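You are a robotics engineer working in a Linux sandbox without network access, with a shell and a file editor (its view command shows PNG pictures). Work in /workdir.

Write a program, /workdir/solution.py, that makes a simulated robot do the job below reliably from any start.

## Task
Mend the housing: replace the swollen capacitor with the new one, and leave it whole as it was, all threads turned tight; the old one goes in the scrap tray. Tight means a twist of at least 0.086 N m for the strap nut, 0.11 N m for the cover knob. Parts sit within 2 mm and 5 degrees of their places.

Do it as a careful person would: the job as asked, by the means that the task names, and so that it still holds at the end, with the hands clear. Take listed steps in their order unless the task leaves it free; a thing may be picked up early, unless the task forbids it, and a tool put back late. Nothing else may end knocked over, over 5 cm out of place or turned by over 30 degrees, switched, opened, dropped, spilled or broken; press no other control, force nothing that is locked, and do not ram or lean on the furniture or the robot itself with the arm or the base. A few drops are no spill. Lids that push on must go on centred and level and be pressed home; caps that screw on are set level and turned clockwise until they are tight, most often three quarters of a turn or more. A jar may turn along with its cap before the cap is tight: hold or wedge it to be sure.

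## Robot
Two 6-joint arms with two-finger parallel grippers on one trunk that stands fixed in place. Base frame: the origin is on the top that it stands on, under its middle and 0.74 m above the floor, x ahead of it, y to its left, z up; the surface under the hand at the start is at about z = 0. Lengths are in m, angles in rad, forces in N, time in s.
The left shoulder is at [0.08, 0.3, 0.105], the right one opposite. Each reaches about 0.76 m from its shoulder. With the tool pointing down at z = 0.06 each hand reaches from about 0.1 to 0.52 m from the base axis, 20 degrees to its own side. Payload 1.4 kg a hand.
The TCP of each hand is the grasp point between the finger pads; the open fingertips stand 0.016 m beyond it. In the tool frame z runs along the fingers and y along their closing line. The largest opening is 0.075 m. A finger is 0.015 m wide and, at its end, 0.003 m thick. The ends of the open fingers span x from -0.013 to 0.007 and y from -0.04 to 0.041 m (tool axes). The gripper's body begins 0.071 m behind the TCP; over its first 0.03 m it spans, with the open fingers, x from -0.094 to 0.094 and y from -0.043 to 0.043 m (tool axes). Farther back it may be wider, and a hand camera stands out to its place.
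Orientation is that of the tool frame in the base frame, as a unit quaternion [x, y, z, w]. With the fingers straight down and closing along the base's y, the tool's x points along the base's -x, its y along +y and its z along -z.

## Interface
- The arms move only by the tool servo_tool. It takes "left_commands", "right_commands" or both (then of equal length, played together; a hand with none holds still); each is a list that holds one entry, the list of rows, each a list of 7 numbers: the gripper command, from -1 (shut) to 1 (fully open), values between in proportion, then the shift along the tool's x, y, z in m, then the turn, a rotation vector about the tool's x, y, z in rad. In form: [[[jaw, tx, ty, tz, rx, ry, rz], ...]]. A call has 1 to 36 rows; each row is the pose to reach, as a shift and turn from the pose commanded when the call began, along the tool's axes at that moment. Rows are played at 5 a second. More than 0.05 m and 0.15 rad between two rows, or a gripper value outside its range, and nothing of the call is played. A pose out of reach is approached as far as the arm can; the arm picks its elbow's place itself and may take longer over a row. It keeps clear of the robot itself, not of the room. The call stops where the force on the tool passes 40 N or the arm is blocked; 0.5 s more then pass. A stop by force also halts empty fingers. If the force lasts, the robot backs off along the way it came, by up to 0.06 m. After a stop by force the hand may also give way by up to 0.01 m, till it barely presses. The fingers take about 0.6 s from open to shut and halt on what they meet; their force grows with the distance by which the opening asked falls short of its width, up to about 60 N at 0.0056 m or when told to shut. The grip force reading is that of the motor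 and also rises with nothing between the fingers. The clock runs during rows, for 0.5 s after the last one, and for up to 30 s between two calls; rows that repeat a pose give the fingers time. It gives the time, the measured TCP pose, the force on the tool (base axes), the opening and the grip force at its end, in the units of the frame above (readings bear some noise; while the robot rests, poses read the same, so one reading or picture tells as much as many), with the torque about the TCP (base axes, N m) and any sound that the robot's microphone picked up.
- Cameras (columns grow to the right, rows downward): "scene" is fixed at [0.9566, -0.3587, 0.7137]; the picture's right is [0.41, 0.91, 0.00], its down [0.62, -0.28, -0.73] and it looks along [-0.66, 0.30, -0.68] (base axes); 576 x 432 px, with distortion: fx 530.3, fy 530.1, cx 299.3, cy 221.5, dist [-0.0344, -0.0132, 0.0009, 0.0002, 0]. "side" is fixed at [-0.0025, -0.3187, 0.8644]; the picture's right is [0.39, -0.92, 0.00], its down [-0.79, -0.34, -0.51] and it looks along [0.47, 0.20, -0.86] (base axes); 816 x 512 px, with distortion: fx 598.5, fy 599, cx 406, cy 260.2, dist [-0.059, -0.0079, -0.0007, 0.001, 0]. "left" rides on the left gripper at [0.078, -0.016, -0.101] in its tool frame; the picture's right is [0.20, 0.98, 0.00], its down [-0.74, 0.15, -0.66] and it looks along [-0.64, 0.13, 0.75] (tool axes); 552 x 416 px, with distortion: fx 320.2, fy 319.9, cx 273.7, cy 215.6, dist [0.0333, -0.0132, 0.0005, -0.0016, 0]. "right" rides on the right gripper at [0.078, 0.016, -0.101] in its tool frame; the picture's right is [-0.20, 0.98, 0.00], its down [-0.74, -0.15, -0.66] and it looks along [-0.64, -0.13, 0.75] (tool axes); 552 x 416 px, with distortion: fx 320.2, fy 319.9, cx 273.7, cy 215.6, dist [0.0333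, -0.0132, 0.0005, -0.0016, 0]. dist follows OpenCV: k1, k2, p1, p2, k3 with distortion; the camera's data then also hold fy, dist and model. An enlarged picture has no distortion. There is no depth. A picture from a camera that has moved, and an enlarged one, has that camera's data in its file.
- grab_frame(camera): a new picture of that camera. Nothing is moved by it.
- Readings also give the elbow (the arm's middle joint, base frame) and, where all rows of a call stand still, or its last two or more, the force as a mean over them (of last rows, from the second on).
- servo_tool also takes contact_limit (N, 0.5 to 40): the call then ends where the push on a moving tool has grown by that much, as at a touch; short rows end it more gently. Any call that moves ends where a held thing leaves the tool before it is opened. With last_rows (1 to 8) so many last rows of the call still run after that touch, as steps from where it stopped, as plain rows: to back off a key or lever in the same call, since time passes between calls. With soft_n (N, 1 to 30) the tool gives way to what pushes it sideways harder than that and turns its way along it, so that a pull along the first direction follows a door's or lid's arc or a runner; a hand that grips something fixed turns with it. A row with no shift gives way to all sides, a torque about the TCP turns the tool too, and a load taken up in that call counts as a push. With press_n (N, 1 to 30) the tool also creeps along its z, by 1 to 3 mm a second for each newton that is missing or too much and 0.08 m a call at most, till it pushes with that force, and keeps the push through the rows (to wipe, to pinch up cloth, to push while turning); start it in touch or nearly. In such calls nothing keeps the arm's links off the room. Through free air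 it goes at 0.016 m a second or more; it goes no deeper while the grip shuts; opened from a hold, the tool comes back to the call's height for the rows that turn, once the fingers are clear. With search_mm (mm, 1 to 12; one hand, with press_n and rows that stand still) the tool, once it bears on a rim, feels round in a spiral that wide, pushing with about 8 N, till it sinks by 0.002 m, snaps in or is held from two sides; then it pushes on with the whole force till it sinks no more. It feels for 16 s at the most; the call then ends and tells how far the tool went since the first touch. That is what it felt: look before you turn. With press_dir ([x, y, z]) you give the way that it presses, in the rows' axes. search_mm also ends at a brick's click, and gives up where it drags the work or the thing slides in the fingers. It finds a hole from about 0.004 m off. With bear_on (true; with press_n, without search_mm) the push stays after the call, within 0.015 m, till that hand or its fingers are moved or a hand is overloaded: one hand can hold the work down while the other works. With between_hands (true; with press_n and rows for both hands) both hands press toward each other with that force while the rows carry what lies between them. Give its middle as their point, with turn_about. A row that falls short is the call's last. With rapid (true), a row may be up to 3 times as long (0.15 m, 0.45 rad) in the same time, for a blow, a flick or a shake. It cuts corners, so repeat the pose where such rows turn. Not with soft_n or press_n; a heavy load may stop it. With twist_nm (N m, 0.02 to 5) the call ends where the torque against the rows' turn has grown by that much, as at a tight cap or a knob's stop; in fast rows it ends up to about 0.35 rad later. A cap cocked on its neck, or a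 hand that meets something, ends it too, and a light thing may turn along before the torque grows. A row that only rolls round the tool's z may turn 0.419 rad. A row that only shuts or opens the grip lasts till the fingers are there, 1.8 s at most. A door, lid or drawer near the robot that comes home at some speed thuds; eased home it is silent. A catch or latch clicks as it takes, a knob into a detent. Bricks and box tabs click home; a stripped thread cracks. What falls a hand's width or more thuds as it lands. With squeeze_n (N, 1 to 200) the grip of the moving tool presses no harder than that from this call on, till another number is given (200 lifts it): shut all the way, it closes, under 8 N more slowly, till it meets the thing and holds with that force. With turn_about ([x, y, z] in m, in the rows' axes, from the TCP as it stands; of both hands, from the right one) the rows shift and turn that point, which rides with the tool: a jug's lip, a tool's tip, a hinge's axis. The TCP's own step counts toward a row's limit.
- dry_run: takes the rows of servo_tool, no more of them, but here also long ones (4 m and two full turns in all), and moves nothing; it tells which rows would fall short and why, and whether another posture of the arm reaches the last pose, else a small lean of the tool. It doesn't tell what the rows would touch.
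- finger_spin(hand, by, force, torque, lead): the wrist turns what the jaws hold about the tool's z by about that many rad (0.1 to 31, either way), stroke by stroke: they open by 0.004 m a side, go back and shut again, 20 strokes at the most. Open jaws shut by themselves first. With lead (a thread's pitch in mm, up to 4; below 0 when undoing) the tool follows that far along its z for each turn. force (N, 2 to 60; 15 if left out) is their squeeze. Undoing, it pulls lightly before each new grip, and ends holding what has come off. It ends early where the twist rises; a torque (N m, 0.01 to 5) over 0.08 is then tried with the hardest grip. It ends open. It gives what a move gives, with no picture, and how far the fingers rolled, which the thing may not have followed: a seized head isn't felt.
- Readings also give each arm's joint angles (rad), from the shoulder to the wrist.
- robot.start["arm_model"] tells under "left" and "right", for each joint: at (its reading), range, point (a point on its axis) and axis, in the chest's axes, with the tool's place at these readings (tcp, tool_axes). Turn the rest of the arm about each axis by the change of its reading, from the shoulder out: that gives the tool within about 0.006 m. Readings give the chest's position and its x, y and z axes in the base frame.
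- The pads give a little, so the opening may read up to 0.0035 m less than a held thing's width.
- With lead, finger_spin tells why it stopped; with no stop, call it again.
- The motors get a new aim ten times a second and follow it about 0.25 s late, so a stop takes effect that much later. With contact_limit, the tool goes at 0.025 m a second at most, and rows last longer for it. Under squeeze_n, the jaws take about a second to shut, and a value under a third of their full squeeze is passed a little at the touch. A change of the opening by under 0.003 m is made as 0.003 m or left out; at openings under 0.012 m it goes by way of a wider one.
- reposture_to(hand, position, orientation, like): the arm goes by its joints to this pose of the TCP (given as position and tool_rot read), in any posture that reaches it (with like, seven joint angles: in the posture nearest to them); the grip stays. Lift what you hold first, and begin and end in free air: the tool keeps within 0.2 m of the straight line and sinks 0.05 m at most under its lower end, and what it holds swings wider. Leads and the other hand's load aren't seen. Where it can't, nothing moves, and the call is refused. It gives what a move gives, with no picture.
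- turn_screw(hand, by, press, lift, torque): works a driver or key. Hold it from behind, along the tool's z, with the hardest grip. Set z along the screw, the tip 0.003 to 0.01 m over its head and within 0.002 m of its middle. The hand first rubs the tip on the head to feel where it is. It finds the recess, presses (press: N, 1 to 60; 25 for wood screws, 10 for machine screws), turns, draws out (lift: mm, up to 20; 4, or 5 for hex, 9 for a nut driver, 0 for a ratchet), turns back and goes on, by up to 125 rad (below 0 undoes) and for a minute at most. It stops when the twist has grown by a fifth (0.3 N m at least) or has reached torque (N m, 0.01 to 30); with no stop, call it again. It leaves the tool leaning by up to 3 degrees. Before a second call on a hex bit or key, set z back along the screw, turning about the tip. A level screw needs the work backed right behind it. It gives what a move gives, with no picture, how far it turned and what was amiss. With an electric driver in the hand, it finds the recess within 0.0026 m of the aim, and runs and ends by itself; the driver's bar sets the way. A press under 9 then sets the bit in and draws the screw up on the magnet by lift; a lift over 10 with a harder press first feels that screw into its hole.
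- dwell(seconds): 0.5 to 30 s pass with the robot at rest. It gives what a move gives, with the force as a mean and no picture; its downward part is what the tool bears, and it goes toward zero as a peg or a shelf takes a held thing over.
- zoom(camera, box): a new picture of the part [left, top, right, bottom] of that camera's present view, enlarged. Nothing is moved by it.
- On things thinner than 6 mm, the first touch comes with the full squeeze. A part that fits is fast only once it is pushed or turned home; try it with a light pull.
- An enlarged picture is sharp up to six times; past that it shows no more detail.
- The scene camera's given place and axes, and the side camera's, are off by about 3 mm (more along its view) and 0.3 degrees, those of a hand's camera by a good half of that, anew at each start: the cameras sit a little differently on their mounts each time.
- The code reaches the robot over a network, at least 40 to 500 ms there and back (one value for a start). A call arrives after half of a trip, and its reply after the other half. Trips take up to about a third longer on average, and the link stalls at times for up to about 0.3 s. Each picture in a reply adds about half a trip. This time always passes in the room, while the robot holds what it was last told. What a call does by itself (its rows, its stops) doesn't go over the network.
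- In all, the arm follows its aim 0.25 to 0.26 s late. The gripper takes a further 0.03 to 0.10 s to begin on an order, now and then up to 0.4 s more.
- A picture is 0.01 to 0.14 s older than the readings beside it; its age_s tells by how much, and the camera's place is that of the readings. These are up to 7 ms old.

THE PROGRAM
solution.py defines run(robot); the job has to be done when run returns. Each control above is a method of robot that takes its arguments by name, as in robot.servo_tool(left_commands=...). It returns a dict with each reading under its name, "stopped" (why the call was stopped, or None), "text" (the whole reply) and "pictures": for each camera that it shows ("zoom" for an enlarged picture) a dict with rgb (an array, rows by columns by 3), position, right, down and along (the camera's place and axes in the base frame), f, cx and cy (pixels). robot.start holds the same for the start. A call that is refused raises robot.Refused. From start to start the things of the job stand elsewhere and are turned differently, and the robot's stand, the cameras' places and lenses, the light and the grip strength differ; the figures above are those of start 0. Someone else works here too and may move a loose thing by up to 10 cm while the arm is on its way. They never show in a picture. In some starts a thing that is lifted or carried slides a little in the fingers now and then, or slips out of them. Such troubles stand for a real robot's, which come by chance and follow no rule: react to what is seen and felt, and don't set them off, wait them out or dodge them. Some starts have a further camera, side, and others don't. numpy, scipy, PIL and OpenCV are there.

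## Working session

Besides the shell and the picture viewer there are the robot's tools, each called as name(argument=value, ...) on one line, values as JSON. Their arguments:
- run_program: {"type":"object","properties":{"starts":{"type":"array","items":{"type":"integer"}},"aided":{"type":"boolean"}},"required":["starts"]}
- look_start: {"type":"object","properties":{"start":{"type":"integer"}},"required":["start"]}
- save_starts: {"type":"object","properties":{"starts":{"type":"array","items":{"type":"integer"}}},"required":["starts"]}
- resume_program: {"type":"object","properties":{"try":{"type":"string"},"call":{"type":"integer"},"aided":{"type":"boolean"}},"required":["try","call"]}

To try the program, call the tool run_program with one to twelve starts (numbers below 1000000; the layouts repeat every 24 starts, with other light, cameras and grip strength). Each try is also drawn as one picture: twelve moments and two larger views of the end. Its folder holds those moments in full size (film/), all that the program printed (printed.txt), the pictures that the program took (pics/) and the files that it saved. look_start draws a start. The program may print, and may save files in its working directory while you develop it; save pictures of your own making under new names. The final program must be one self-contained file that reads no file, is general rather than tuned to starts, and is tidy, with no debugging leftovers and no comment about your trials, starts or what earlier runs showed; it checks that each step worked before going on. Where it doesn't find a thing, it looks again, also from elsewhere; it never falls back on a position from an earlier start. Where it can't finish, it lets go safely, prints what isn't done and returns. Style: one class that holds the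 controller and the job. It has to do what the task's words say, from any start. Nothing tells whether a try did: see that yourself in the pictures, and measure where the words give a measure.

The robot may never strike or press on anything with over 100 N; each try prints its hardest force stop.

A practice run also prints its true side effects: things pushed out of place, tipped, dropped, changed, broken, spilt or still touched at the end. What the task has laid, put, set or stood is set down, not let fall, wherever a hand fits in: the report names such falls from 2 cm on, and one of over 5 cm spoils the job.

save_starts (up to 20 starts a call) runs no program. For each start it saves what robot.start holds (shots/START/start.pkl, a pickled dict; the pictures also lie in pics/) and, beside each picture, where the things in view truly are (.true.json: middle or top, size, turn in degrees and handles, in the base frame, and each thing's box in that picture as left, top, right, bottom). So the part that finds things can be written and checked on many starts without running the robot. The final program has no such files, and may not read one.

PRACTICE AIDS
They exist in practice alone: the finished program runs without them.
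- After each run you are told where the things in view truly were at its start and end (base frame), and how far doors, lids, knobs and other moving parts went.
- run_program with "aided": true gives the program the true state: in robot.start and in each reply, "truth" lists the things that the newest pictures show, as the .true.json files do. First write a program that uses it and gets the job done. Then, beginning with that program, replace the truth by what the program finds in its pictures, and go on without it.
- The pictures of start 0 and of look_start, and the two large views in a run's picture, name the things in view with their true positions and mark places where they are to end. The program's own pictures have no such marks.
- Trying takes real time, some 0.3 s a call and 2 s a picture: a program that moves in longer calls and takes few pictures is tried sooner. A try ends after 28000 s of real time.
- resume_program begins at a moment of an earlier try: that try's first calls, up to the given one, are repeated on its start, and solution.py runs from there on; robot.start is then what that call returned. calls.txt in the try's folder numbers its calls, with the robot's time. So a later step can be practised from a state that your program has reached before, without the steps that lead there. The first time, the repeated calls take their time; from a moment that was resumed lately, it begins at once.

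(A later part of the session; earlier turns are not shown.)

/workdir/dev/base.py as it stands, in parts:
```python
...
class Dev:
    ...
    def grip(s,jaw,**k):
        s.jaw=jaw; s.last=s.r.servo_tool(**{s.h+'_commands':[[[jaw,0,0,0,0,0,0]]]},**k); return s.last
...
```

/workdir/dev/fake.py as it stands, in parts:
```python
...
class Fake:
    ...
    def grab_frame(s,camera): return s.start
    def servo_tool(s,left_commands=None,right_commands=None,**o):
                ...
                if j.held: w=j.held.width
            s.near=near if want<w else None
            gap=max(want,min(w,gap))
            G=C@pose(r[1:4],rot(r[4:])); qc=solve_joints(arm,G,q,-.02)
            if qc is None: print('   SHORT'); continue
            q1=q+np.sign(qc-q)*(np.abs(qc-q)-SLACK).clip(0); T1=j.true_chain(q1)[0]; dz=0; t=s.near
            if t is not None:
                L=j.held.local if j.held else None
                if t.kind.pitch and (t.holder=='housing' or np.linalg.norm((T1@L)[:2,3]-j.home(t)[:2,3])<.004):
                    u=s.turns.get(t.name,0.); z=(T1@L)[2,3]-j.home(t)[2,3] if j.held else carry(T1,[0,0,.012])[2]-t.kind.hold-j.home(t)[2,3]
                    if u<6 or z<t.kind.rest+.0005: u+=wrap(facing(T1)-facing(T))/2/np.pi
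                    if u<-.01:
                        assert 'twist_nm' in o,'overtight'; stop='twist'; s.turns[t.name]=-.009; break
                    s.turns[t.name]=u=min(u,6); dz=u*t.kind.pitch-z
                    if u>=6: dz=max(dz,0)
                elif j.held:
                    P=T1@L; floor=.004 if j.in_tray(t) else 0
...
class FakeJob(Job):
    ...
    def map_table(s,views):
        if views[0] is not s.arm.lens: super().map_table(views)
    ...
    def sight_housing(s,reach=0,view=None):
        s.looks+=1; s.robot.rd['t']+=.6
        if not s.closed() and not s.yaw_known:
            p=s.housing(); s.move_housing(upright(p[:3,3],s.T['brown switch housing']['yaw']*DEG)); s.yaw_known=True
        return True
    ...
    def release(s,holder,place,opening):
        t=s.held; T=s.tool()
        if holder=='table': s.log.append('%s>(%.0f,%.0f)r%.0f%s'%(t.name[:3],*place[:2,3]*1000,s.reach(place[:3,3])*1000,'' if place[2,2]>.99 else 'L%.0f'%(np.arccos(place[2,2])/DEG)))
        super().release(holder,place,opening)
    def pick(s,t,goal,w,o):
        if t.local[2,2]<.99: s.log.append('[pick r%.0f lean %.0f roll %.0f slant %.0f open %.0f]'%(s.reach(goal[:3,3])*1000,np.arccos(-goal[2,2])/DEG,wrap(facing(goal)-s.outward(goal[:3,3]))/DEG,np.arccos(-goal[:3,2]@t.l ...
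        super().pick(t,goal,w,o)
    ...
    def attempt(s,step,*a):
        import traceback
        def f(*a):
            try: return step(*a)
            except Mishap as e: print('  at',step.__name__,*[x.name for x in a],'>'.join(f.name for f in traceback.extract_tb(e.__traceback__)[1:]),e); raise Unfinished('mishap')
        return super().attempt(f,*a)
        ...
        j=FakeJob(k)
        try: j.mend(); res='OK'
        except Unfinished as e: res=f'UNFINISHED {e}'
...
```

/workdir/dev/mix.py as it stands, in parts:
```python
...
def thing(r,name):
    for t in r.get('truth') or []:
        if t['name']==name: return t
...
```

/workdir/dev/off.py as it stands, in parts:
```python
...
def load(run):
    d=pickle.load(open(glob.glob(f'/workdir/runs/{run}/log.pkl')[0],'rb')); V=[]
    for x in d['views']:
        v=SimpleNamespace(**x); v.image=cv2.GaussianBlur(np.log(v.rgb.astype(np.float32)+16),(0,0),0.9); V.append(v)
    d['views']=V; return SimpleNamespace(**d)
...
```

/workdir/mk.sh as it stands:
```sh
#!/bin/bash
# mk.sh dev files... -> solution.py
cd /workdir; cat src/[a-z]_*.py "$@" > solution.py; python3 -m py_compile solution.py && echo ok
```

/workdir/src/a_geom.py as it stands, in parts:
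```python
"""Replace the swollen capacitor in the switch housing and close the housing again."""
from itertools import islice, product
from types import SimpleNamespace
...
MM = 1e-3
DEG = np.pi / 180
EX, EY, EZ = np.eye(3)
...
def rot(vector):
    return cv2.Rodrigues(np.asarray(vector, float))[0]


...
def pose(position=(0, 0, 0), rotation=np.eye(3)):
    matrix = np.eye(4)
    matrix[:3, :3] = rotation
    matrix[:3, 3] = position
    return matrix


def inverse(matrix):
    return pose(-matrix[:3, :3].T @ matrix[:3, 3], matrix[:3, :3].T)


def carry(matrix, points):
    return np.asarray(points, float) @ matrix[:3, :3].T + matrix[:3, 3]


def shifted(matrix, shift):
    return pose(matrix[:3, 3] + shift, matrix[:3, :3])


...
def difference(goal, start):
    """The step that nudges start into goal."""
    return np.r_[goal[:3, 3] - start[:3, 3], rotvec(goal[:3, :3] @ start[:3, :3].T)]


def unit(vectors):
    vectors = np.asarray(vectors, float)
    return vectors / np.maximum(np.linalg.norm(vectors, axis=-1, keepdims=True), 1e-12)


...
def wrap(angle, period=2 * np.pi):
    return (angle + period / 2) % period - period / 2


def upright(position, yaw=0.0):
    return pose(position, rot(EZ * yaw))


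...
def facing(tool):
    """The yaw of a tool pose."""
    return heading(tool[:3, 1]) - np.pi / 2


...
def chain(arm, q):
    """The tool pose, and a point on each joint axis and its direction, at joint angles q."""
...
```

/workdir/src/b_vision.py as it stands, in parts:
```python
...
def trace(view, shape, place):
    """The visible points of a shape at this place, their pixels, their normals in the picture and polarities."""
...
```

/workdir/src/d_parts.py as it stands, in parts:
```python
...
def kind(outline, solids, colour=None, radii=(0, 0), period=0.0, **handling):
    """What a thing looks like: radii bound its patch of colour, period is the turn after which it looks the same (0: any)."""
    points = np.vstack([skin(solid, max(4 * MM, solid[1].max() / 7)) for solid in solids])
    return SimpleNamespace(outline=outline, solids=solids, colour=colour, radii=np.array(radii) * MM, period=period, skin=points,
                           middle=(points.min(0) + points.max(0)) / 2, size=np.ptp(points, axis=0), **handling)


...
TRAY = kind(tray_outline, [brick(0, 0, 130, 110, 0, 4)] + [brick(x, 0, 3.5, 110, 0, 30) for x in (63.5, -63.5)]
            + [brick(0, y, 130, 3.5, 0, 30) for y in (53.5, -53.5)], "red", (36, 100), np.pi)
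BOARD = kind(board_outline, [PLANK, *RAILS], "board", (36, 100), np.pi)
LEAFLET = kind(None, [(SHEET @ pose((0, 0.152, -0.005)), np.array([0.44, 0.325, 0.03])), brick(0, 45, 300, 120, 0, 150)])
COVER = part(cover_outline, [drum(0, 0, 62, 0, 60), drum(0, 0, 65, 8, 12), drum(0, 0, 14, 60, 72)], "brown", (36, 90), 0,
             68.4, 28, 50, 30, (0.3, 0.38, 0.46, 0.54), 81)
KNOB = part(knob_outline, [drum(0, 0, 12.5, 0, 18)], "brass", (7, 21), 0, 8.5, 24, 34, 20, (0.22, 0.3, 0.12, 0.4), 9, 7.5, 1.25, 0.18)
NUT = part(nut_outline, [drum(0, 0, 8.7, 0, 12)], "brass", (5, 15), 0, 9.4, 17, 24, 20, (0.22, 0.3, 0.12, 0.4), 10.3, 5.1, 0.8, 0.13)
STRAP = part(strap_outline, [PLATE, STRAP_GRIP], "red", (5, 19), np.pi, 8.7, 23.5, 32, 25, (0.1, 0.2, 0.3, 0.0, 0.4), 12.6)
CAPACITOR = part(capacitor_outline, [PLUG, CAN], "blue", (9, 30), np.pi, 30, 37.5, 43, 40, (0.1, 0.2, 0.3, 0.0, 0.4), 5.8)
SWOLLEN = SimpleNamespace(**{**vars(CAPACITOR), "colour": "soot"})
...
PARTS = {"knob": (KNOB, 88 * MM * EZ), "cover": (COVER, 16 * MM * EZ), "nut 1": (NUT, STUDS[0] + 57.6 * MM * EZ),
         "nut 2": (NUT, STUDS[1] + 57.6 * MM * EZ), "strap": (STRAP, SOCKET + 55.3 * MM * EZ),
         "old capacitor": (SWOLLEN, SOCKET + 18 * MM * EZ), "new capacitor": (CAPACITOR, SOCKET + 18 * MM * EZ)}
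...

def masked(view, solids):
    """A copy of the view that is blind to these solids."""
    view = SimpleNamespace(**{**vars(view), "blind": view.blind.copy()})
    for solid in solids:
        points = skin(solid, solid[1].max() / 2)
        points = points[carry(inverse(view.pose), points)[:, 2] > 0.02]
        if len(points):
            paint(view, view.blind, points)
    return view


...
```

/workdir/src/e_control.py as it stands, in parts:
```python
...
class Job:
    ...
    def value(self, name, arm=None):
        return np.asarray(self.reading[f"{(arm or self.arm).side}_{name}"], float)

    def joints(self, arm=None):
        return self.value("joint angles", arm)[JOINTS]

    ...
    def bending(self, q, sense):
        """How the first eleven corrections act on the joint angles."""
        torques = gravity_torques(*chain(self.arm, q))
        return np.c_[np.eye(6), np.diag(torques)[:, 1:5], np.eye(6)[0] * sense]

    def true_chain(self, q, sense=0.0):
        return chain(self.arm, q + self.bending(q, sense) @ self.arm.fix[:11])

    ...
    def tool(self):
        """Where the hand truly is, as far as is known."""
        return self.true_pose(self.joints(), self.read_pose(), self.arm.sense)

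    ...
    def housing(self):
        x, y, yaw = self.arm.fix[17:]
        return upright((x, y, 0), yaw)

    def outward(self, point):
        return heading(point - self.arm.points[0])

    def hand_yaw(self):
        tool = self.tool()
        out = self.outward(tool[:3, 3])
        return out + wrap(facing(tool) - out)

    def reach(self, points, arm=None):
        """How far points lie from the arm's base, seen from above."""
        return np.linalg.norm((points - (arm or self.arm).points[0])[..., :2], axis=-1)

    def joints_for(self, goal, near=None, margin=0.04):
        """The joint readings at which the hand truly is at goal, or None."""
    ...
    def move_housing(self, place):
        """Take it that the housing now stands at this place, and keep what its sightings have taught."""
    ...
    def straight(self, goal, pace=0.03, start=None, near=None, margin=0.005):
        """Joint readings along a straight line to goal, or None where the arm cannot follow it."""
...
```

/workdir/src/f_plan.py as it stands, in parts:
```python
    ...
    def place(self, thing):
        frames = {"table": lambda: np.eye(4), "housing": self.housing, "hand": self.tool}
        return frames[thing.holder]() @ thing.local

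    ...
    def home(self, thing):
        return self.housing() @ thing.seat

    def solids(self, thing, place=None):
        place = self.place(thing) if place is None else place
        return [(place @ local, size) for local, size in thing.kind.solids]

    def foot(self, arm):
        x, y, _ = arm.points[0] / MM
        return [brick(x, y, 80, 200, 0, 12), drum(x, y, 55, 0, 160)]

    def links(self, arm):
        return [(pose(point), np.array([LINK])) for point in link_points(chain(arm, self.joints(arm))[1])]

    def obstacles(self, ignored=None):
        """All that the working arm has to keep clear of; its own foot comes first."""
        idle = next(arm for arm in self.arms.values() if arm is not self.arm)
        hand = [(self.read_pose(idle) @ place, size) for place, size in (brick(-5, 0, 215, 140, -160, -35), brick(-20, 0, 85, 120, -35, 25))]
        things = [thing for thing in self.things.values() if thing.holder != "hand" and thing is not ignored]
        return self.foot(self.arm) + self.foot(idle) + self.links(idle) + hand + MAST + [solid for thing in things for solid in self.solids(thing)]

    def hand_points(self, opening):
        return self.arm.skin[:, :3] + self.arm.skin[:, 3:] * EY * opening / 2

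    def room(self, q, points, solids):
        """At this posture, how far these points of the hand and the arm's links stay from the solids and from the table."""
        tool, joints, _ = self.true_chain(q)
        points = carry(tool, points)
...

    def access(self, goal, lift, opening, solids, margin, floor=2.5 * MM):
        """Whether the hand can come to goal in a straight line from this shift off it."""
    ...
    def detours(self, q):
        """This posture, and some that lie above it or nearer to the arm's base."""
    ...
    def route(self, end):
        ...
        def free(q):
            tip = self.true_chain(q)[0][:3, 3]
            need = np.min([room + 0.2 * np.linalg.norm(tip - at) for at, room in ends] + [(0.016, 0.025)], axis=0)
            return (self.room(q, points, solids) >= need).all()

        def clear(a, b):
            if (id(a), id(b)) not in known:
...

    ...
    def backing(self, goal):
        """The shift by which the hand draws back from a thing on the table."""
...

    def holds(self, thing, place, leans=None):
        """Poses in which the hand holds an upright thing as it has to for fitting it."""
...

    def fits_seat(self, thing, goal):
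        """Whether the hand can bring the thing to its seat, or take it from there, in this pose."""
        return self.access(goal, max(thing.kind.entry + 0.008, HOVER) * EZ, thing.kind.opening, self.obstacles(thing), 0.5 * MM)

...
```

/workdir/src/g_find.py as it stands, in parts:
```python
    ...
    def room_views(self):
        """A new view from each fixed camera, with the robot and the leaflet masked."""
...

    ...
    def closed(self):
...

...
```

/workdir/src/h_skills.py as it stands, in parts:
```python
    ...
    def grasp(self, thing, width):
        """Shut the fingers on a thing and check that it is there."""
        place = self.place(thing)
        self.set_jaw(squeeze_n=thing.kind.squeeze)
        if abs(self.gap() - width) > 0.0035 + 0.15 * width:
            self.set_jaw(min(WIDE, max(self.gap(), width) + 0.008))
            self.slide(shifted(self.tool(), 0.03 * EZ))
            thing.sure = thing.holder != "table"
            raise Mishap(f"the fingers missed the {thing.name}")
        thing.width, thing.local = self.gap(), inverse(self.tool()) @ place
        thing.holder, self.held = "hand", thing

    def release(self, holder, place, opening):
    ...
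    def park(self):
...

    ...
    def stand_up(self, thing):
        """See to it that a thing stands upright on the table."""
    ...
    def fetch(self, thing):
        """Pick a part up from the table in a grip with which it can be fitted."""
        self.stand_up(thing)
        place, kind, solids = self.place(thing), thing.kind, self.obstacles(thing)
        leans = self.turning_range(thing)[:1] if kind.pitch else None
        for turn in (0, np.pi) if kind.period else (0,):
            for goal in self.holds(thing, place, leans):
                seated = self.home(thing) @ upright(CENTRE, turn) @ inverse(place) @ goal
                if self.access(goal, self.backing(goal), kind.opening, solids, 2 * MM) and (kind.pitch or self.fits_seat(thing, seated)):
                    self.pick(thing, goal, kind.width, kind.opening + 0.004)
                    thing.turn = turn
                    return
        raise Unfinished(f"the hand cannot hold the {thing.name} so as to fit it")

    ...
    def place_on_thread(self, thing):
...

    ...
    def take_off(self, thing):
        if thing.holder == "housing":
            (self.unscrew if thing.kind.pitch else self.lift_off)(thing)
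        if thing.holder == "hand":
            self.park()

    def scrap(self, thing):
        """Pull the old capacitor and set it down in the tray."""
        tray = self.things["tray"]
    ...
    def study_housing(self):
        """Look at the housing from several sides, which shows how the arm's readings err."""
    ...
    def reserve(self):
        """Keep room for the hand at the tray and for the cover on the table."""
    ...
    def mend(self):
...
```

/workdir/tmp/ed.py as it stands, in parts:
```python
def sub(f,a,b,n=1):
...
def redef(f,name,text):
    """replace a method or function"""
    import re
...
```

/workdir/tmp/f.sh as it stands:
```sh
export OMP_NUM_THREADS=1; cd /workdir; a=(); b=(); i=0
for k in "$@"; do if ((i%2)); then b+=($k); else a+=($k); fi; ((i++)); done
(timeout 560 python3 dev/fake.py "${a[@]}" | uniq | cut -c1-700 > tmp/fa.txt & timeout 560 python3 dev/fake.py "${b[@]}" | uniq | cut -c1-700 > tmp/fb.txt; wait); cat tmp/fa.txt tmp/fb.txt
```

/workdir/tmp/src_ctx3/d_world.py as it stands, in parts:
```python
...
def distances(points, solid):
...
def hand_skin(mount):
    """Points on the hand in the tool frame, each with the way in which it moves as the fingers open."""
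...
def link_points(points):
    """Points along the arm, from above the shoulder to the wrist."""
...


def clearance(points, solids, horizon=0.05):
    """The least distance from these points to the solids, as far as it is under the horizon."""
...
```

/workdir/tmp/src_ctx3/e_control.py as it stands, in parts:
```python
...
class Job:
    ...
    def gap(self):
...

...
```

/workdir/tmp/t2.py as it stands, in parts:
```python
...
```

```bash
cd /workdir; python3 - <<'E'
exec(open('tmp/ed.py').read())
sub('h',"        thing.width, thing.local = self.gap(), inverse(self.tool()) @ place\n        thing.holder, self.held = \"hand\", thing\n",
"""        thing.width, thing.local = self.gap(), squared(thing.kind, inverse(self.tool()) @ place)
        thing.holder, self.held = "hand", thing
""")
sub('d',"def masked(view",'''def squared(kind, local):
    """A part's place in the tool frame once the pads have pushed it into line between them."""
    closing = local[1, :3]
    if kind.period or abs(closing[2]) > 0.7:
        index = np.abs(closing).argmax() if kind.period else 2
        axis = np.eye(3)[index] * np.sign(closing[index])
    else:
        axis = unit(closing * (1, 1, 0))
    turn = rot(np.cross(local[:3, :3] @ axis, EY)) @ local[:3, :3]
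    centre = kind.middle if abs(closing[2]) > 0.7 else kind.hold * EZ
    return pose(carry(local, centre) * (1, 0, 1) - turn @ centre, turn)


def masked(view''')
E
cat >> tmp/t2.py <<'E'
def why(j,goal,opening,ign=None):
    P=carry(goal,j.hand_points(opening)); q=j.joints_for(goal); L=link_points(j.true_chain(q)[1]) if q is not None else None; out=[]
    groups=[(n,j.solids(t)) for n,t in j.things.items() if t is not ign and t.holder!='hand']+[('mast',MAST)]+[(a.side,j.foot(a)+(j.links(a) if a is not j.arm else [])) for a in j.arms.values()]
    for n,S in groups:
        d=[distances(P,so) for so in S]; k=int(np.argmin([x.min() for x in d]))
        if d[k].min()<.012: out.append('%s[%d] %.1f at %s'%(n,k,d[k].min()*1000,j.hand_points(opening)[d[k].argmin()]*1000))
        if L is not None and n!=j.arm.side and clearance(L,S,.1)-LINK<.012: out.append('link-%s %.0f'%(n,(clearance(L,S,.1)-LINK)*1000))
    print('q',q,'floor %.1f'%(P[:,2].min()*1000),'roll %.0f'%(wrap(facing(goal)-j.outward(goal[:3,3]))/DEG),*out)
E
cat > tmp/t4.py <<'E'
exec(open('tmp/t2.py').read())
j=FakeJob(0)
try: j.mend()
except Unfinished as e: print(e)
t=j.things['old capacitor']
for g in j.holds(t,j.home(t)): why(j,g,.043,t); why(j,shifted(g,.024*EZ),.043,t)
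E
export OMP_NUM_THREADS=1; python3 tmp/t4.py
```

```text
the hand cannot get at the old capacitor
q [ 0.56  0.38  1.6   1.06  1.53 -0.42] floor 43.4 roll 26 housing[6] 0.7 at [-2.86 28.2  -8.1 ]
q [ 0.56  0.37  1.52  1.15  1.53 -0.42] floor 67.4 roll 26 housing[6] 4.8 at [ 0.5 24.  15.9]
q None floor 43.4 roll -154 housing[8] 0.7 at [-2.86 28.2  -8.1 ]
q None floor 67.4 roll -154 housing[8] 4.8 at [ 0.5 24.  15.9]
q [ 0.54  0.29  1.71  0.94  1.49 -0.43] floor 42.8 roll 26 housing[8] 0.8 at [ -2.86 -28.2   -8.1 ]
q [ 0.54  0.28  1.64  1.03  1.49 -0.43] floor 66.8 roll 26 housing[8] 4.8 at [  0.5 -24.   15.9]
q None floor 42.8 roll -154 housing[6] 0.8 at [ -2.86 -28.2   -8.1 ]
q None floor 66.8 roll -154 housing[6] 4.8 at [  0.5 -24.   15.9]
q [ 0.51  0.21  1.82  0.82  1.44 -0.44] floor 42.2 roll 26 housing[7] 1.1 at [ -3.23 -25.58   6.9 ]
q [ 0.51  0.19  1.75  0.91  1.44 -0.44] floor 66.2 roll 26 housing[8] 4.8 at [  0.5 -24.   15.9]
q None floor 42.2 roll -155 housing[7] 1.1 at [-3.23 25.58  6.9 ]
q None floor 66.2 roll -155 housing[8] 4.8 at [ 0.5 24.  15.9]
q [ 0.58  0.47  1.48  1.18  1.57 -0.4 ] floor 44.1 roll 26 housing[8] 0.6 at [  0.43 -28.2   -8.1 ]
q [ 0.58  0.46  1.4   1.27  1.57 -0.4 ] floor 68.1 roll 26 housing[6] 4.8 at [ 0.5 24.  15.9]
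q None floor 44.1 roll -154 housing[6] 0.6 at [  0.43 -28.2   -8.1 ]
q None floor 68.1 roll -154 housing[6] 4.8 at [  0.5 -24.   15.9]
q [ 0.49  0.13  1.93  0.7   1.39 -0.45] floor 41.7 roll 26 housing[7] 1.0 at [ -3.23 -25.58   6.9 ]
q [ 0.49  0.11  1.86  0.79  1.39 -0.45] floor 65.7 roll 26 housing[6] 4.8 at [ 0.5 24.  15.9]
q None floor 41.7 roll -155 housing[5] 1.0 at [ -3.23 -25.58   6.9 ]
q None floor 65.7 roll -155 housing[6] 4.8 at [  0.5 -24.   15.9]
```

```bash
cd /workdir; cat > tmp/t4.py <<'E'
exec(open('tmp/t2.py').read())
j=FakeJob(0)
try: j.mend()
except Unfinished as e: print(e)
t=j.things['old capacitor']; S=j.obstacles(t)
for g in list(j.holds(t,j.home(t)))[:4:2]:
    q=j.joints_for(g); print(j.fits_seat(t,g),[j.room(s,j.hand_points(.043),S)*1000 for s in [q]+j.straight(shifted(g,.024*EZ),.015,g,q,.03)]); why(j,shifted(g,.012*EZ),.043,t)
    P=carry(g,j.hand_points(.043)); print([(k,round(distances(P,s).min()*1000,1)) for k,s in enumerate(S) if distances(P,s).min()<.005],len(S))
print({n:x.holder for n,x in j.things.items()})
E
export OMP_NUM_THREADS=1; python3 tmp/t4.py
```

```text
the hand cannot get at the old capacitor
False [array([ 0.28, 43.42]), array([ 1.97, 55.41]), array([ 4.11, 67.42])]
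q [ 0.56  0.37  1.56  1.1   1.53 -0.42] floor 55.4 roll 26 housing[5] 2.6 at [ 0.5 24.  15.9]
[(26, np.float64(0.9)), (27, np.float64(0.7)), (28, np.float64(0.9)), (29, np.float64(0.7))] 62
False [array([ 0.44, 42.78]), array([ 1.95, 54.79]), array([ 4.09, 66.78])]
q [ 0.54  0.29  1.67  0.98  1.49 -0.43] floor 54.8 roll 26 housing[7] 2.6 at [  0.5 -24.   15.9]
[(26, np.float64(0.9)), (27, np.float64(0.8)), (28, np.float64(0.9)), (29, np.float64(0.8))] 62
{'housing': 'housing', 'leaflet': 'table', 'tray': 'table', 'new capacitor': 'table', 'board': 'table', 'knob': 'table', 'cover': 'table', 'nut 1': 'table', 'nut 2': 'table', 'strap': 'table', 'old capacitor': 'housing'}
```

```bash
cd /workdir; python3 - <<'E'
exec(open('tmp/ed.py').read())
redef('e','true_chain','''
    def true_chain(self, q, sense=None):
        return chain(self.arm, q + self.bending(q, self.arm.sense if sense is None else sense) @ self.arm.fix[:11])
''')
sub('f',"self.obstacles(thing), 0.5 * MM)","self.obstacles(thing), 0.2 * MM)")
E
cat > tmp/t4.py <<'E'
exec(open('tmp/t2.py').read())
class J(FakeJob):
    def travel(s,goal):
        try: super().travel(goal)
        except Mishap:
            end=s.joints_for(goal,margin=.01); why(s,goal,s.gap())
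            solids,points=s.obstacles(),s.hand_points(s.gap())
            if s.held: points=np.vstack([points,carry(s.held.local,s.held.kind.skin)])
            for q0 in (s.joints(),end) if end is not None else ():
                for q in s.detours(q0): print(q,s.true_chain(q)[0][:3,3]*1000,s.room(q,points,solids)*1000)
                print()
            raise
j=J(int(sys.argv[1]))
try: j.mend()
except Unfinished as e: print(e)
E
export OMP_NUM_THREADS=1; python3 tmp/t4.py 1
```

```text
q [0.22 1.02 0.31 1.43 1.54 1.71] floor 108.8 roll 104
[ 0.45  0.34  1.6   1.17  1.47 -1.38] [391.58 170.4   73.73] [ 6.25 31.79]
[ 0.45  0.33  1.5   1.28  1.47 -1.38] [391.58 170.4  103.73] [ 9.78 61.79]
[ 0.49  0.35  1.4   1.37  1.57 -1.34] [391.58 170.4  123.73] [19.61 81.38]
[ 0.5   0.26  1.37  1.39  1.58 -1.33] [391.58 170.4  160.  ] [ 30.   116.69]
[ 0.51  0.14  1.27  1.42  1.61 -1.33] [391.58 170.4  229.99] [ 30.   186.08]
[ 0.57 -0.19  1.7   1.42  1.61 -1.27] [292.78 208.97 199.99] [ 30.   156.16]
[ 0.57 -0.12  1.3   1.45  1.66 -1.29] [339.36 190.79 299.98] [ 30.   257.21]
[ 0.65 -0.22  1.03  1.44  1.79 -1.28] [320.74 198.05 419.96] [ 30.   383.05]

[0.22 1.02 0.31 1.43 1.54 1.71] [597.93 130.12 131.27] [30.   87.36]
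[0.22 0.8  0.59 1.23 1.53 1.72] [597.92 130.12 181.27] [ 30.   138.29]
[0.21 0.64 0.87 1.32 1.54 1.71] [536.72 149.44 160.  ] [ 30.   115.96]
[0.19 0.37 1.03 1.32 1.53 1.7 ] [489.04 164.48 230.  ] [ 30.   186.27]
[ 0.1  -0.25  1.76  1.42  1.53  1.6 ] [298.32 224.67 199.99] [ 30.   156.08]
[ 0.11 -0.18  1.39  1.43  1.47  1.62] [346.   209.62 299.98] [ 30. 257.]
[ 0.02 -0.29  1.15  1.39  1.34  1.62] [326.94 215.64 419.96] [ 30.  381.8]

  at scrap old capacitor scrap>locate>travel>travel there is no clear way for the arm
mishap
```

```bash
cd /workdir; python3 - <<'E'
exec(open('tmp/ed.py').read())
sub('f',"room + 0.2 * np.linalg.norm(tip - at) for","room + 0.25 * max(0, np.linalg.norm(tip - at) - 0.035) for")
E
bash tmp/f.sh 0 1 2 3
```

```text
0 r <module> mend attempt attempt f put_on fetch pick pick grasp set_jaw play command servo_tool                                                          ~~^~
ValueError: matmul: Input operand 1 does not have enough dimensions (has 0, gufunc core with signature (n?,k),(k,m?)->(n?,m?) requires 1)
 | sim 551 calls 230 cpu 19 | [pick r607 lean 51 roll 30 slant 39 open 54] new>(285,-195)r248 ob:0.22/3.3 kno>(295,-30)r358 cov>(405,-270)r346  1:0.22/3.7 nut>(290,-145)r277  2:0.22/3.7 nut>(340,-195)r299 str>(285,-270)r227 old>(198,-75)r264
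2 r <module> mend attempt attempt f put_on fetch pick pick grasp set_jaw play command servo_tool                                                          ~~^~
ValueError: matmul: Input operand 1 does not have enough dimensions (has 0, gufunc core with signature (n?,k),(k,m?)->(n?,m?) requires 1)
 | sim 593 calls 239 cpu 28 | [pick r617 lean 40 roll -21 slant 108 open 53] new>(250,-194)r217L90 [pick r191 lean 51 roll 35 slant 39 open 54] new>(420,-315)r360 ob:0.22/3.7 kno>(300,-325)r241 cov>(325,-60)r358  1:0.22/3.7 nut>(355,-330)r297  2:0.22/3.7 nut>(435,-250)r378 str>(430,-125)r409 old>(151,-96)r223
1 l <module> mend attempt attempt f put_on fetch pick pick grasp set_jaw play command servo_tool                                                          ~~^~
ValueError: matmul: Input operand 1 does not have enough dimensions (has 0, gufunc core with signature (n?,k),(k,m?)->(n?,m?) requires 1)
 | sim 590 calls 241 cpu 27 | [pick r241 lean 0 roll -90 slant 90 open 54] new>(259,141)r255L90 [pick r238 lean 51 roll -60 slant 39 open 54] new>(260,160)r244 ob:0.22/3.7 kno>(420,260)r362 cov>(300,275)r241  1:0.22/3.7 nut>(425,225)r373  2:0.22/3.7 nut>(280,95)r301 str>(465,310)r405 old>(633,111)r603L26
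3 l <module> mend attempt attempt f put_on fetch pick pick grasp set_jaw play command servo_tool                                                          ~~^~
ValueError: matmul: Input operand 1 does not have enough dimensions (has 0, gufunc core with signature (n?,k),(k,m?)->(n?,m?) requires 1)
 | sim 592 calls 244 cpu 31 | [pick r148 lean 0 roll 79 slant 90 open 54] new>(301,228)r252L90 [pick r235 lean 51 roll -60 slant 39 open 54] new>(295,245)r241 ob:0.22/3.3 kno>(335,285)r276 cov>(330,80)r348  1:0.22/3.7 nut>(420,320)r361  2:0.22/3.7 nut>(375,305)r315 str>(270,185)r240 old>(654,50)r645L34
```

```bash
cd /workdir; python3 - <<'E'
exec(open('tmp/ed.py').read())
sub('/workdir/dev/fake.py',"(t.holder=='housing' or np.linalg","(t.holder=='housing' or j.held and np.linalg")
sub('/workdir/dev/fake.py',"if t.local[2,2]<.99: s.log","if t.local[2,2]<.99: s.log")
sub('/workdir/dev/fake.py',"s.log.append('%s>(%.0f,%.0f)r%.0f%s'%(t.name[:3],*place[:2,3]*1000,s.reach(place[:3,3])*1000,","s.log.append('%s>r%.0f%s'%(t.name[:3],s.reach(place[:3,3])*1000,")
sub('/workdir/dev/fake.py',"'[pick r%.0f lean %.0f roll %.0f slant %.0f open %.0f]'","'[r%.0f l%.0f ro%.0f s%.0f o%.0f]'")
E
bash tmp/f.sh 0 1 2 3
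```

```text
0 r OK | sim 952 calls 384 cpu 30 | [r607 l51 ro30 s39 o54] new>r248 ob:0.22/3.3 kno>r358 cov>r346  1:0.22/3.7 nut>r277  2:0.22/3.7 nut>r299 str>r227 old>r264
2 r OK | sim 993 calls 392 cpu 37 | [r617 l40 ro-21 s108 o53] new>r217L90 [r191 l51 ro35 s39 o54] new>r360 ob:0.22/3.7 kno>r241 cov>r358  1:0.22/3.7 nut>r297  2:0.22/3.7 nut>r378 str>r409 old>r223
1 l OK | sim 994 calls 393 cpu 39 | [r241 l0 ro-90 s90 o54] new>r255L90 [r238 l51 ro-60 s39 o54] new>r244 ob:0.22/3.7 kno>r362 cov>r241  1:0.22/3.7 nut>r373  2:0.22/3.7 nut>r301 str>r405 old>r603L26
3 l UNFINISHED the hand cannot hold the cover so as to fit it | sim 830 calls 331 cpu 36 | [r148 l0 ro79 s90 o54] new>r252L90 [r235 l51 ro-60 s39 o54] new>r241 ob:0.22/3.3 kno>r276 cov>r348  1:0.22/3.7 nut>r361  2:0.22/3.7 nut>r315 str>r240 old>r645L34
```

```bash
cd /workdir; cat > tmp/t4.py <<'E'
exec(open('tmp/t2.py').read())
j=FakeJob(3)
try: j.mend()
except Unfinished as e: print(e)
t=j.things['cover']; place=j.place(t)
for g in list(j.holds(t,place))[:22]:
    seated=j.home(t)@inverse(place)@g
    a,b=j.access(g,j.backing(g),.05,j.obstacles(t),.002),j.fits_seat(t,seated)
    print(a,b,end=' | ')
    if a!=b: why(j,g,.05,t) if b else why(j,shifted(seated,.089*EZ),.05,t)
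E
export OMP_NUM_THREADS=1; python3 tmp/t4.py
```

```text
the hand cannot hold the cover so as to fit it
True False | q None floor 167.6 roll -173
True False | q None floor 167.6 roll -145
True False | q None floor 167.6 roll 159
True False | q None floor 167.6 roll -116
True False | q None floor 167.6 roll 130
True False | q None floor 167.6 roll -99
True False | q None floor 167.6 roll 113
True False | q None floor 167.6 roll -85
True False | q None floor 167.6 roll 99
True False | q None floor 167.6 roll -70
True False | q None floor 167.6 roll 84
True False | q None floor 167.2 roll -173
True False | q None floor 167.2 roll -145
True False | q None floor 167.2 roll 159
True False | q None floor 167.2 roll -116
True False | q None floor 167.2 roll 130
True False | q None floor 167.2 roll -99
True False | q None floor 167.2 roll 113
True False | q None floor 167.2 roll -85
True False | q None floor 167.2 roll 99
False False | False False | 
```

```bash
cd /workdir; python3 - <<'E'
exec(open('tmp/ed.py').read())
sub('h',"for turn in (0, np.pi) if kind.period else (0,):","for turn in (0, np.pi) if kind.period else ROLLS:")
redef('h','mend','''
    def prepare(self):
        """Share out the room on the table, and stand the new capacitor ready."""
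        new = self.things["new capacitor"]
        self.map_table(self.room_views())
        self.reserve()
        self.stand_up(new)
        holds = self.holds(new, self.place(new), (0.1,))
        self.reserved[new.name] = np.vstack([carry(hold, self.hand_points(0.05)) for hold in holds]), []

    def steps(self):
        names = list(PARTS)[:5]
        return ([("find the things", self.take_stock), ("choose an arm", self.choose_arm), ("measure the housing", self.study_housing),
                 ("stand the new capacitor ready", self.prepare)] + [(f"take the {name} off", self.take_off, name) for name in names]
                + [("put the old capacitor in the tray", self.scrap, "old capacitor")]
                + [(f"fit the {name}", self.put_on, name) for name in ["new capacitor"] + names[::-1]] + [("clear the hands", self.withdraw)])

    def give_up(self):
        """Leave what is held, and take the hand away."""
        for step in ([self.park] if self.held else []) + [self.withdraw]:
            with suppress(Unfinished, Mishap, self.robot.Refused):
                step()

    def mend(self):
        steps = self.steps()
        for index, (_, step, *names) in enumerate(steps):
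            try:
                self.attempt(step, *(self.things[name] for name in names))
            except (Unfinished, self.robot.Refused) as reason:
                self.give_up()
                print(f"Stopped: {reason}. Not done: {'; '.join(words for words, *_ in steps[index:])}.")
                return
        print("The capacitor is replaced and the housing is closed and tight.")


def run(robot):
    Job(robot).mend()
''')
sub('a',"from itertools","from contextlib import suppress\nfrom itertools")
sub('h','''        if thing.holder == "hand":
            self.park()
''','''        if thing.holder == "hand":
            self.park()
        if not (self.closed() or self.yaw_known):
            self.study_housing()
''')
sub('/workdir/dev/fake.py',"p=s.housing(); s.move_housing(upright(p[:3,3],s.T['brown switch housing']['yaw']*DEG));","p=s.housing(); s.move_housing(upright(p[:3,3],s.T['brown switch housing']['yaw']*DEG)); s.things['cover'].seat=inverse(s.housing())@p@s.things['cover'].seat;")
sub('/workdir/dev/fake.py',"try: j.mend(); res='OK'","try:\n            for _,st,*n in j.steps(): j.attempt(st,*[j.things[x] for x in n])\n            res='OK'")
E
sed -i 's/^try: j.mend()/try: [j.attempt(st,*[j.things[x] for x in n]) for _,st,*n in j.steps()]/' tmp/t4.py
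bash tmp/f.sh 3 4 5 6 7 8 9 10 11 12 13 14 15 16 17 18 19 20 21 22 23
```

```text
3 l OK | sim 995 calls 399 cpu 42 | [r148 l0 ro79 s90 o54] new>r252L90 [r235 l51 ro-60 s39 o54] new>r241 ob:0.22/3.3 kno>r276 cov>r348  1:0.22/3.7 nut>r361  2:0.22/3.7 nut>r315 str>r240 old>r645L34
5 l OK | sim 946 calls 375 cpu 35 | [r210 l49 ro66 s42 o57] new>r242 ob:0.22/3.7 kno>r241 cov>r353  1:0.22/3.7 nut>r358  2:0.22/3.7 nut>r240 str>r181 old>r653L34
7 r OK | sim 1022 calls 412 cpu 45 | [r659 l53 ro33 s96 o56] new>r241L90 [r241 l0 ro-89 s90 o54] new>r231L90 [r244 l0 ro124 s90 o54] new>r259L90 [r242 l51 ro60 s39 o54] new>r241 ob:0.22/3.7 kno>r249 cov>r359  1:0.22/3.7 nut>r292  2:0.22/3.7 nut>r357 str>r199 old>r224
9 l OK | sim 989 calls 393 cpu 39 | [r214 l0 ro-8 s90 o53] new>r364L90 [r349 l51 ro-63 s39 o54] new>r355 ob:0.22/3.7 kno>r241 cov>r322  1:0.22/3.7 nut>r361  2:0.22/3.7 nut>r291 str>r391 old>r605L26
11 l OK | sim 1013 calls 406 cpu 44 | [r543 l28 ro1 s118 o54] new>r227L90 [r249 l10 ro-0 s100 o54] new>r254L90 [r240 l51 ro-65 s39 o54] new>r244 ob:0.22/3.7 kno>r357 cov>r241  1:0.22/3.7 nut>r288  2:0.22/3.7 nut>r342 str>r220 old>r208
13 l OK | sim 952 calls 368 cpu 41 | [r195 l0 ro-71 s90 o53] new>r444L90 [r429 l51 ro63 s39 o54] new>r240 ob:0.22/3.7 kno>r290 cov>r361  1:0.22/3.7 nut>r271  2:0.22/3.7 nut>r245 str>r397 old>r685L43
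15 l OK | sim 966 calls 376 cpu 38 | [r203 l51 ro62 s39 o54] new>r242 ob:0.22/3.7 kno>r351 cov>r322  1:0.22/3.7 nut>r307  2:0.22/3.7 nut>r207 str>r405 old>r600L26
17 r UNFINISHED the new capacitor lies where the hand cannot take it | sim 21 calls 7 cpu 8 | 
19 r UNFINISHED the new capacitor lies where the hand cannot take it | sim 20 calls 7 cpu 6 | 
21 r OK | sim 957 calls 384 cpu 31 | [r655 l49 ro-12 s41 o54] new>r360 ob:0.22/3.7 kno>r349 cov>r235  1:0.22/3.7 nut>r260  2:0.22/3.7 nut>r391 str>r412 old>r227
23 r OK | sim 983 calls 391 cpu 35 | [r667 l49 ro16 s107 o60] new>r477L90 [r450 l51 ro34 s39 o54] new>r200 ob:0.22/3.7 kno>r360 cov>r359  1:0.22/3.7 nut>r251  2:0.22/3.7 nut>r316 str>r411 old>r215
4 l OK | sim 975 calls 386 cpu 42 | [r243 l0 ro19 s90 o53] new>r347L90 [r321 l51 ro34 s39 o54] new>r241 ob:0.22/3.7 kno>r316 cov>r377  1:0.22/3.7 nut>r260  2:0.22/3.7 nut>r241 str>r343 old>r599L26
6 r UNFINISHED the new capacitor lies where the hand cannot take it | sim 21 calls 7 cpu 8 | 
  at prepare prepare>stand_up>locate>travel there is no clear way for the arm
8 l UNFINISHED mishap | sim 22 calls 7 cpu 10 | 
10 l OK | sim 956 calls 375 cpu 34 | [r185 l40 ro-40 s39 o54] new>r241 ob:0.22/3.7 kno>r241 cov>r351  1:0.22/3.7 nut>r357  2:0.22/3.7 nut>r298 str>r214 old>r597L26
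  at prepare prepare>stand_up>set_down>travel there is no clear way for the arm
12 l UNFINISHED mishap | sim 62 calls 28 cpu 16 | [r555 l28 ro18 s90 o53] new>r226L90 [r200 l51 ro-35 s39 o54]
14 l OK | sim 953 calls 378 cpu 38 | [r297 l28 ro-3 s37 o54] new>r240 ob:0.22/3.7 kno>r313 cov>r356  1:0.22/3.7 nut>r240  2:0.22/3.7 nut>r258 str>r240 old>r647L34
16 r OK | sim 984 calls 398 cpu 36 | [r643 l45 ro-14 s113 o68] new>r323L90 [r293 l51 ro18 s39 o54] new>r241 ob:0.22/3.7 kno>r315 cov>r246  1:0.22/3.7 nut>r251  2:0.22/3.7 nut>r358 str>r360 old>r236
18 r OK | sim 973 calls 392 cpu 31 | [r639 l45 ro-13 s90 o53] new>r373L90 [r341 l51 ro-1 s39 o54] new>r354 ob:0.22/3.7 kno>r347 cov>r223  1:0.22/3.7 nut>r266  2:0.22/3.7 nut>r298 str>r322 old>r211
  at prepare prepare>stand_up>locate>travel there is no clear way for the arm
20 l UNFINISHED mishap | sim 22 calls 7 cpu 10 | 
  at prepare prepare>stand_up the new capacitor does not stay upright
22 l UNFINISHED mishap | sim 103 calls 67 cpu 39 | [r198 l0 ro-15 s90 o54] new>r226L90 [r247 l0 ro-28 s90 o54] new>r226L90 [r247 l0 ro-28 s90 o54] new>r226L90 [r247 l0 ro-28 s90 o54] new>r226L90 [r247 l0 ro-28 s90 o54] new>r226L90
```

```bash
cd /workdir; cat > dev/mix.py <<'E'


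# ---- development only
import pickle, time, traceback, glob, io, os
np.set_printoptions(precision=1, suppress=True, linewidth=170)
KINDS={k:globals()[k] for k in 'HOUSING TRAY BOARD LEAFLET COVER KNOB NUT STRAP CAPACITOR SWOLLEN'.split()}
class Pk(pickle.Pickler):
    def persistent_id(s,o): return next((k for k,v in KINDS.items() if v is o),None)
class Un(pickle.Unpickler):
    def persistent_load(s,k): return KINDS[k]
class Proxy:
    def __init__(s,robot): s.r=robot; s.start=robot.start; s.Refused=robot.Refused; s.n=0; s.truth={}
    def __getattr__(s,k):
        f=getattr(s.r,k)
        def g(**a):
            r=f(**a); s.n+=1
            for t in r.get('truth') or []: s.truth[t['name']]=t
            return r
        return g
FITS=[]; _fit=fit_shape
def fit_shape(views,shape,*a,**k):
    f=_fit(views,shape,*a,**k); f.view=views[0]; f.shape=shape; FITS.append(f); return f
TRACE=open('trace.txt','w')
class Dev(Job):
    def __init__(s,robot,resume=None):
        robot=Proxy(robot); s.calls=[]; s.views=[]; s.first=0; s.nv=0; s.t0=time.time()
        if resume:
            d=Un(open(glob.glob('/workdir/runs/%s_*/%d.ck'%resume)[0],'rb')).load(); robot.start=d.pop('start'); robot.n=d.pop('n'); vars(s).update(d); s.robot=robot; s.first=resume[1]
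            for a in s.arms.values(): a.skin=hand_skin(a.mount)
        else: super().__init__(robot)
    def log(s,*a): print('%d %.0f'%(s.robot.n,s.reading['t']),*a,file=TRACE,flush=True)
    def checkpoint(s,name):
        d={k:v for k,v in vars(s).items() if k not in('robot','views','calls','t0')}
        Pk(open('%s.ck'%name,'wb')).dump(dict(d,start=s.robot.start,n=s.robot.n))
    def steps(s):
        def wrap_(k,words,step):
            def f(*a):
                if s.first<=k:
                    s.first=k+1; s.checkpoint(k); s.log('== STEP',k,words,'real %.0f'%(time.time()-s.t0))
                try: return step(*a)
                except (Mishap,Unfinished) as e:
                    s.log('!!',type(e).__name__,e,'@','>'.join(x.name for x in traceback.extract_tb(e.__traceback__)[1:] if x.name not in('g','f'))); s.room_pic(); raise
            return f
        return [(w,wrap_(k,w,st),*n) for k,(w,st,*n) in enumerate(super().steps())][s.first:LAST]
    def room_pic(s):
        if PEEK: s.robot.grab_frame(camera='scene')
    def look(s,*a,**k):
        v=super().look(*a,**k); v.n=s.nv=s.nv+1; v.call=s.robot.n; s.views.append(v); return v
    def command(s,rows,bound=False,**o):
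        try: return super().command(rows,bound,**o)
        finally:
            r=s.reading; h=s.arm.side; extra=[l for l in r['text'].split('\n') if 'heard' in l or 'short' in l]
            s.calls.append(dict(n=s.robot.n,rows=rows,o=o,tool=s.tool(),lead=s.arm.lead,housing=s.housing(),rd={k:v for k,v in r.items() if k not in('pictures','truth')}))
            if extra or r['stopped']: s.log('   call',str(r['stopped'])[:60],*[x[:100] for x in extra],'F',np.array(r[h+'_wrist_force']),'Tz',r[h+'_wrist_torque'][2])
    def save(s):
        Pk(open('log.pkl','wb')).dump(dict(views=[{k:x for k,x in vars(v).items() if k not in('image','slopes','tones','ink')} for v in s.views],calls=s.calls,arm=s.arm,sightings=s.sightings,truth=s.robot.truth))
    def press(s,goal,depth,*a,**k):
        h=super().press(goal,depth,*a,**k); s.log('  press %.0f -> %.1f'%(depth*1e3,h*1e3),'off',difference(s.tool(),goal)[:2]*1e3,'F',s.value('wrist_force')); return h
    def grasp(s,t,w):
        try: super().grasp(t,w)
        finally: s.log(' grasp',t.name,'%.1f/%.1f'%(s.gap()*1e3,w*1e3),'lean %.0f'%(np.arccos(-s.tool()[2,2])/DEG))
    def release(s,holder,place,o):
        s.log(' release',s.held.name,holder,place[:3,3]*1e3,'tilt %.0f'%(np.arccos(min(1,place[2,2]))/DEG)); super().release(holder,place,o)
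    def stroke(s,t,grip,a,b,rise,pull=0.0,*x,**k):
        r=super().stroke(t,grip,a,b,rise,pull,*x,**k)
        if k.get('bound'): s.log('  stroke %.2f pull %.0f raised %.1f dz %.1f gap %.1f Tz %.2f'%(s.hand_yaw()-a,pull*1e3,t.raised*1e3,(s.tool()[2,3]-s.place_on_thread(t)[2]-grip[2,3])*1e3,s.gap()*1e3,s.value('wrist_torque')[2]),'STOP' if r else '')
        return r
def traced(name,what):
    def g(s,*a,**k):
        t=s.things['housing'] if what=='housing' else s.held if what=='held' else a[0] if what=='arg' else None
        FITS.clear(); P=(t.local if what=='held' else s.place(t)) if t else None; r=getattr(Job,name)(s,*a,**k); out=''
        if t: Q=t.local if what=='held' else s.place(t); d=difference(Q,P); out='%s d%s r%s'%(t.name,d[:3]*1e3,d[3:]/DEG)
        if FITS:
            f=next((f for f in FITS if t and np.allclose(f.place[:3,3],t.local[:3,3])),None) or max(FITS[-6:],key=lambda f:f.support)
            v=s.views[-1]; im=v.rgb.copy(); im[v.blind>0]=(im[v.blind>0]*.7+[40,0,40]).astype(np.uint8)
            if f.view.rgb is v.rgb:
                for u in trace(f.view,f.shape,f.place)[1]: cv2.circle(im,tuple(np.round(u*16).astype(int)),12,(0,255,0),-1,cv2.LINE_AA,4)
            cv2.imwrite('v%03d.jpg'%v.n,im[...,::-1]); out+=' sup %.2f n%d v%d'%(f.support,f.count,v.n)
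        if what=='housing' and s.sightings: out+=' mis %.0f'%s.sightings[-1].misfit
        s.log('  '+name,'' if r is True or r is np.True_ else r,out); return r
    setattr(Dev,name,g)
for n,w in(('sight_housing','housing'),('sight_held','held'),('sight','arg'),('spot','arg'),('sight_flat','arg'),('find_camera',None),('sight_seated','arg')):
    if hasattr(Job,n): traced(n,w)
RESUME=None; LAST=None; PEEK=False
def run(robot):
    j=Dev(robot,RESUME)
    try: j.mend()
    finally: j.save(); j.checkpoint(99)
E
./mk.sh dev/mix.py
```

```text
ok
```

run_program(starts=[0], aided=true)

```text
start 0: the program ran to its end; ended at 678 s after 333 calls; force stops 0; side effects: sw housing is still touched; sw housing does not stay where it was left; picture: runs/029_start0/film.png
truly, at the start (base frame, m): brown switch housing middle [0.392, -0.092, 0.049], turned -34.0 degrees; housing cover middle [0.392, -0.092, 0.052], turned -34.0 degrees; new capacitor middle [0.641, -0.089, 0.021], turned -41.0 degrees; cover knob middle [0.392, -0.092, 0.097], turned -34.0 degrees; scrap top [0.198, -0.075, 0.004], turned 10.0 degrees; switch housing leaflet middle [0.487, 0.143, 0.133], turned -5.0 degrees; scrap tray middle [0.198, -0.075, 0.015], turned 10.0 degrees; spares board middle [0.686, -0.095, 0.01], turned 22.0 degrees
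truly, at the end (base frame, m): brown switch housing middle [0.299, -0.162, 0.177], turned -59.0 degrees; capacitor strap middle [0.171, 0.04, 0.007], turned -17.0 degrees; housing cover middle [0.352, -0.264, 0.036], turned -62.0 degrees; new capacitor middle [0.28, -0.168, 0.019], turned -142.0 degrees; strap nut middle [0.292, -0.103, 0.006], turned -21.0 degrees; strap nut middle [0.435, -0.2, 0.006], turned -18.0 degrees; cover knob middle [0.291, -0.031, 0.009], turned 18.0 degrees; swollen capacitor middle [0.274, -0.177, 0.164], turned -59.0 degrees; scrap top [0.198, -0.075, 0.004], turned 10.0 degrees; switch housing leaflet middle [0.487, 0.143, 0.133], turned -5.0 degrees; scrap tray middle [0.198, -0.075, 0.015], turned 10.0 degrees
Trying again: the old capacitor does not come off.
Trying again: the old capacitor does not come off.
Trying again: the old capacitor does not come off.
Trying again: the old capacitor does not come off.
Trying again: the old capacitor does not come off.
Trying again: the old capacitor does not come off.
Stopped: the old capacitor does not come off. Not done: put the old capacitor in the tray; fit the new capacitor; fit the strap; fit the nut 2; fit the nut 1; fit the cover; fit the knob; clear the hands.
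```

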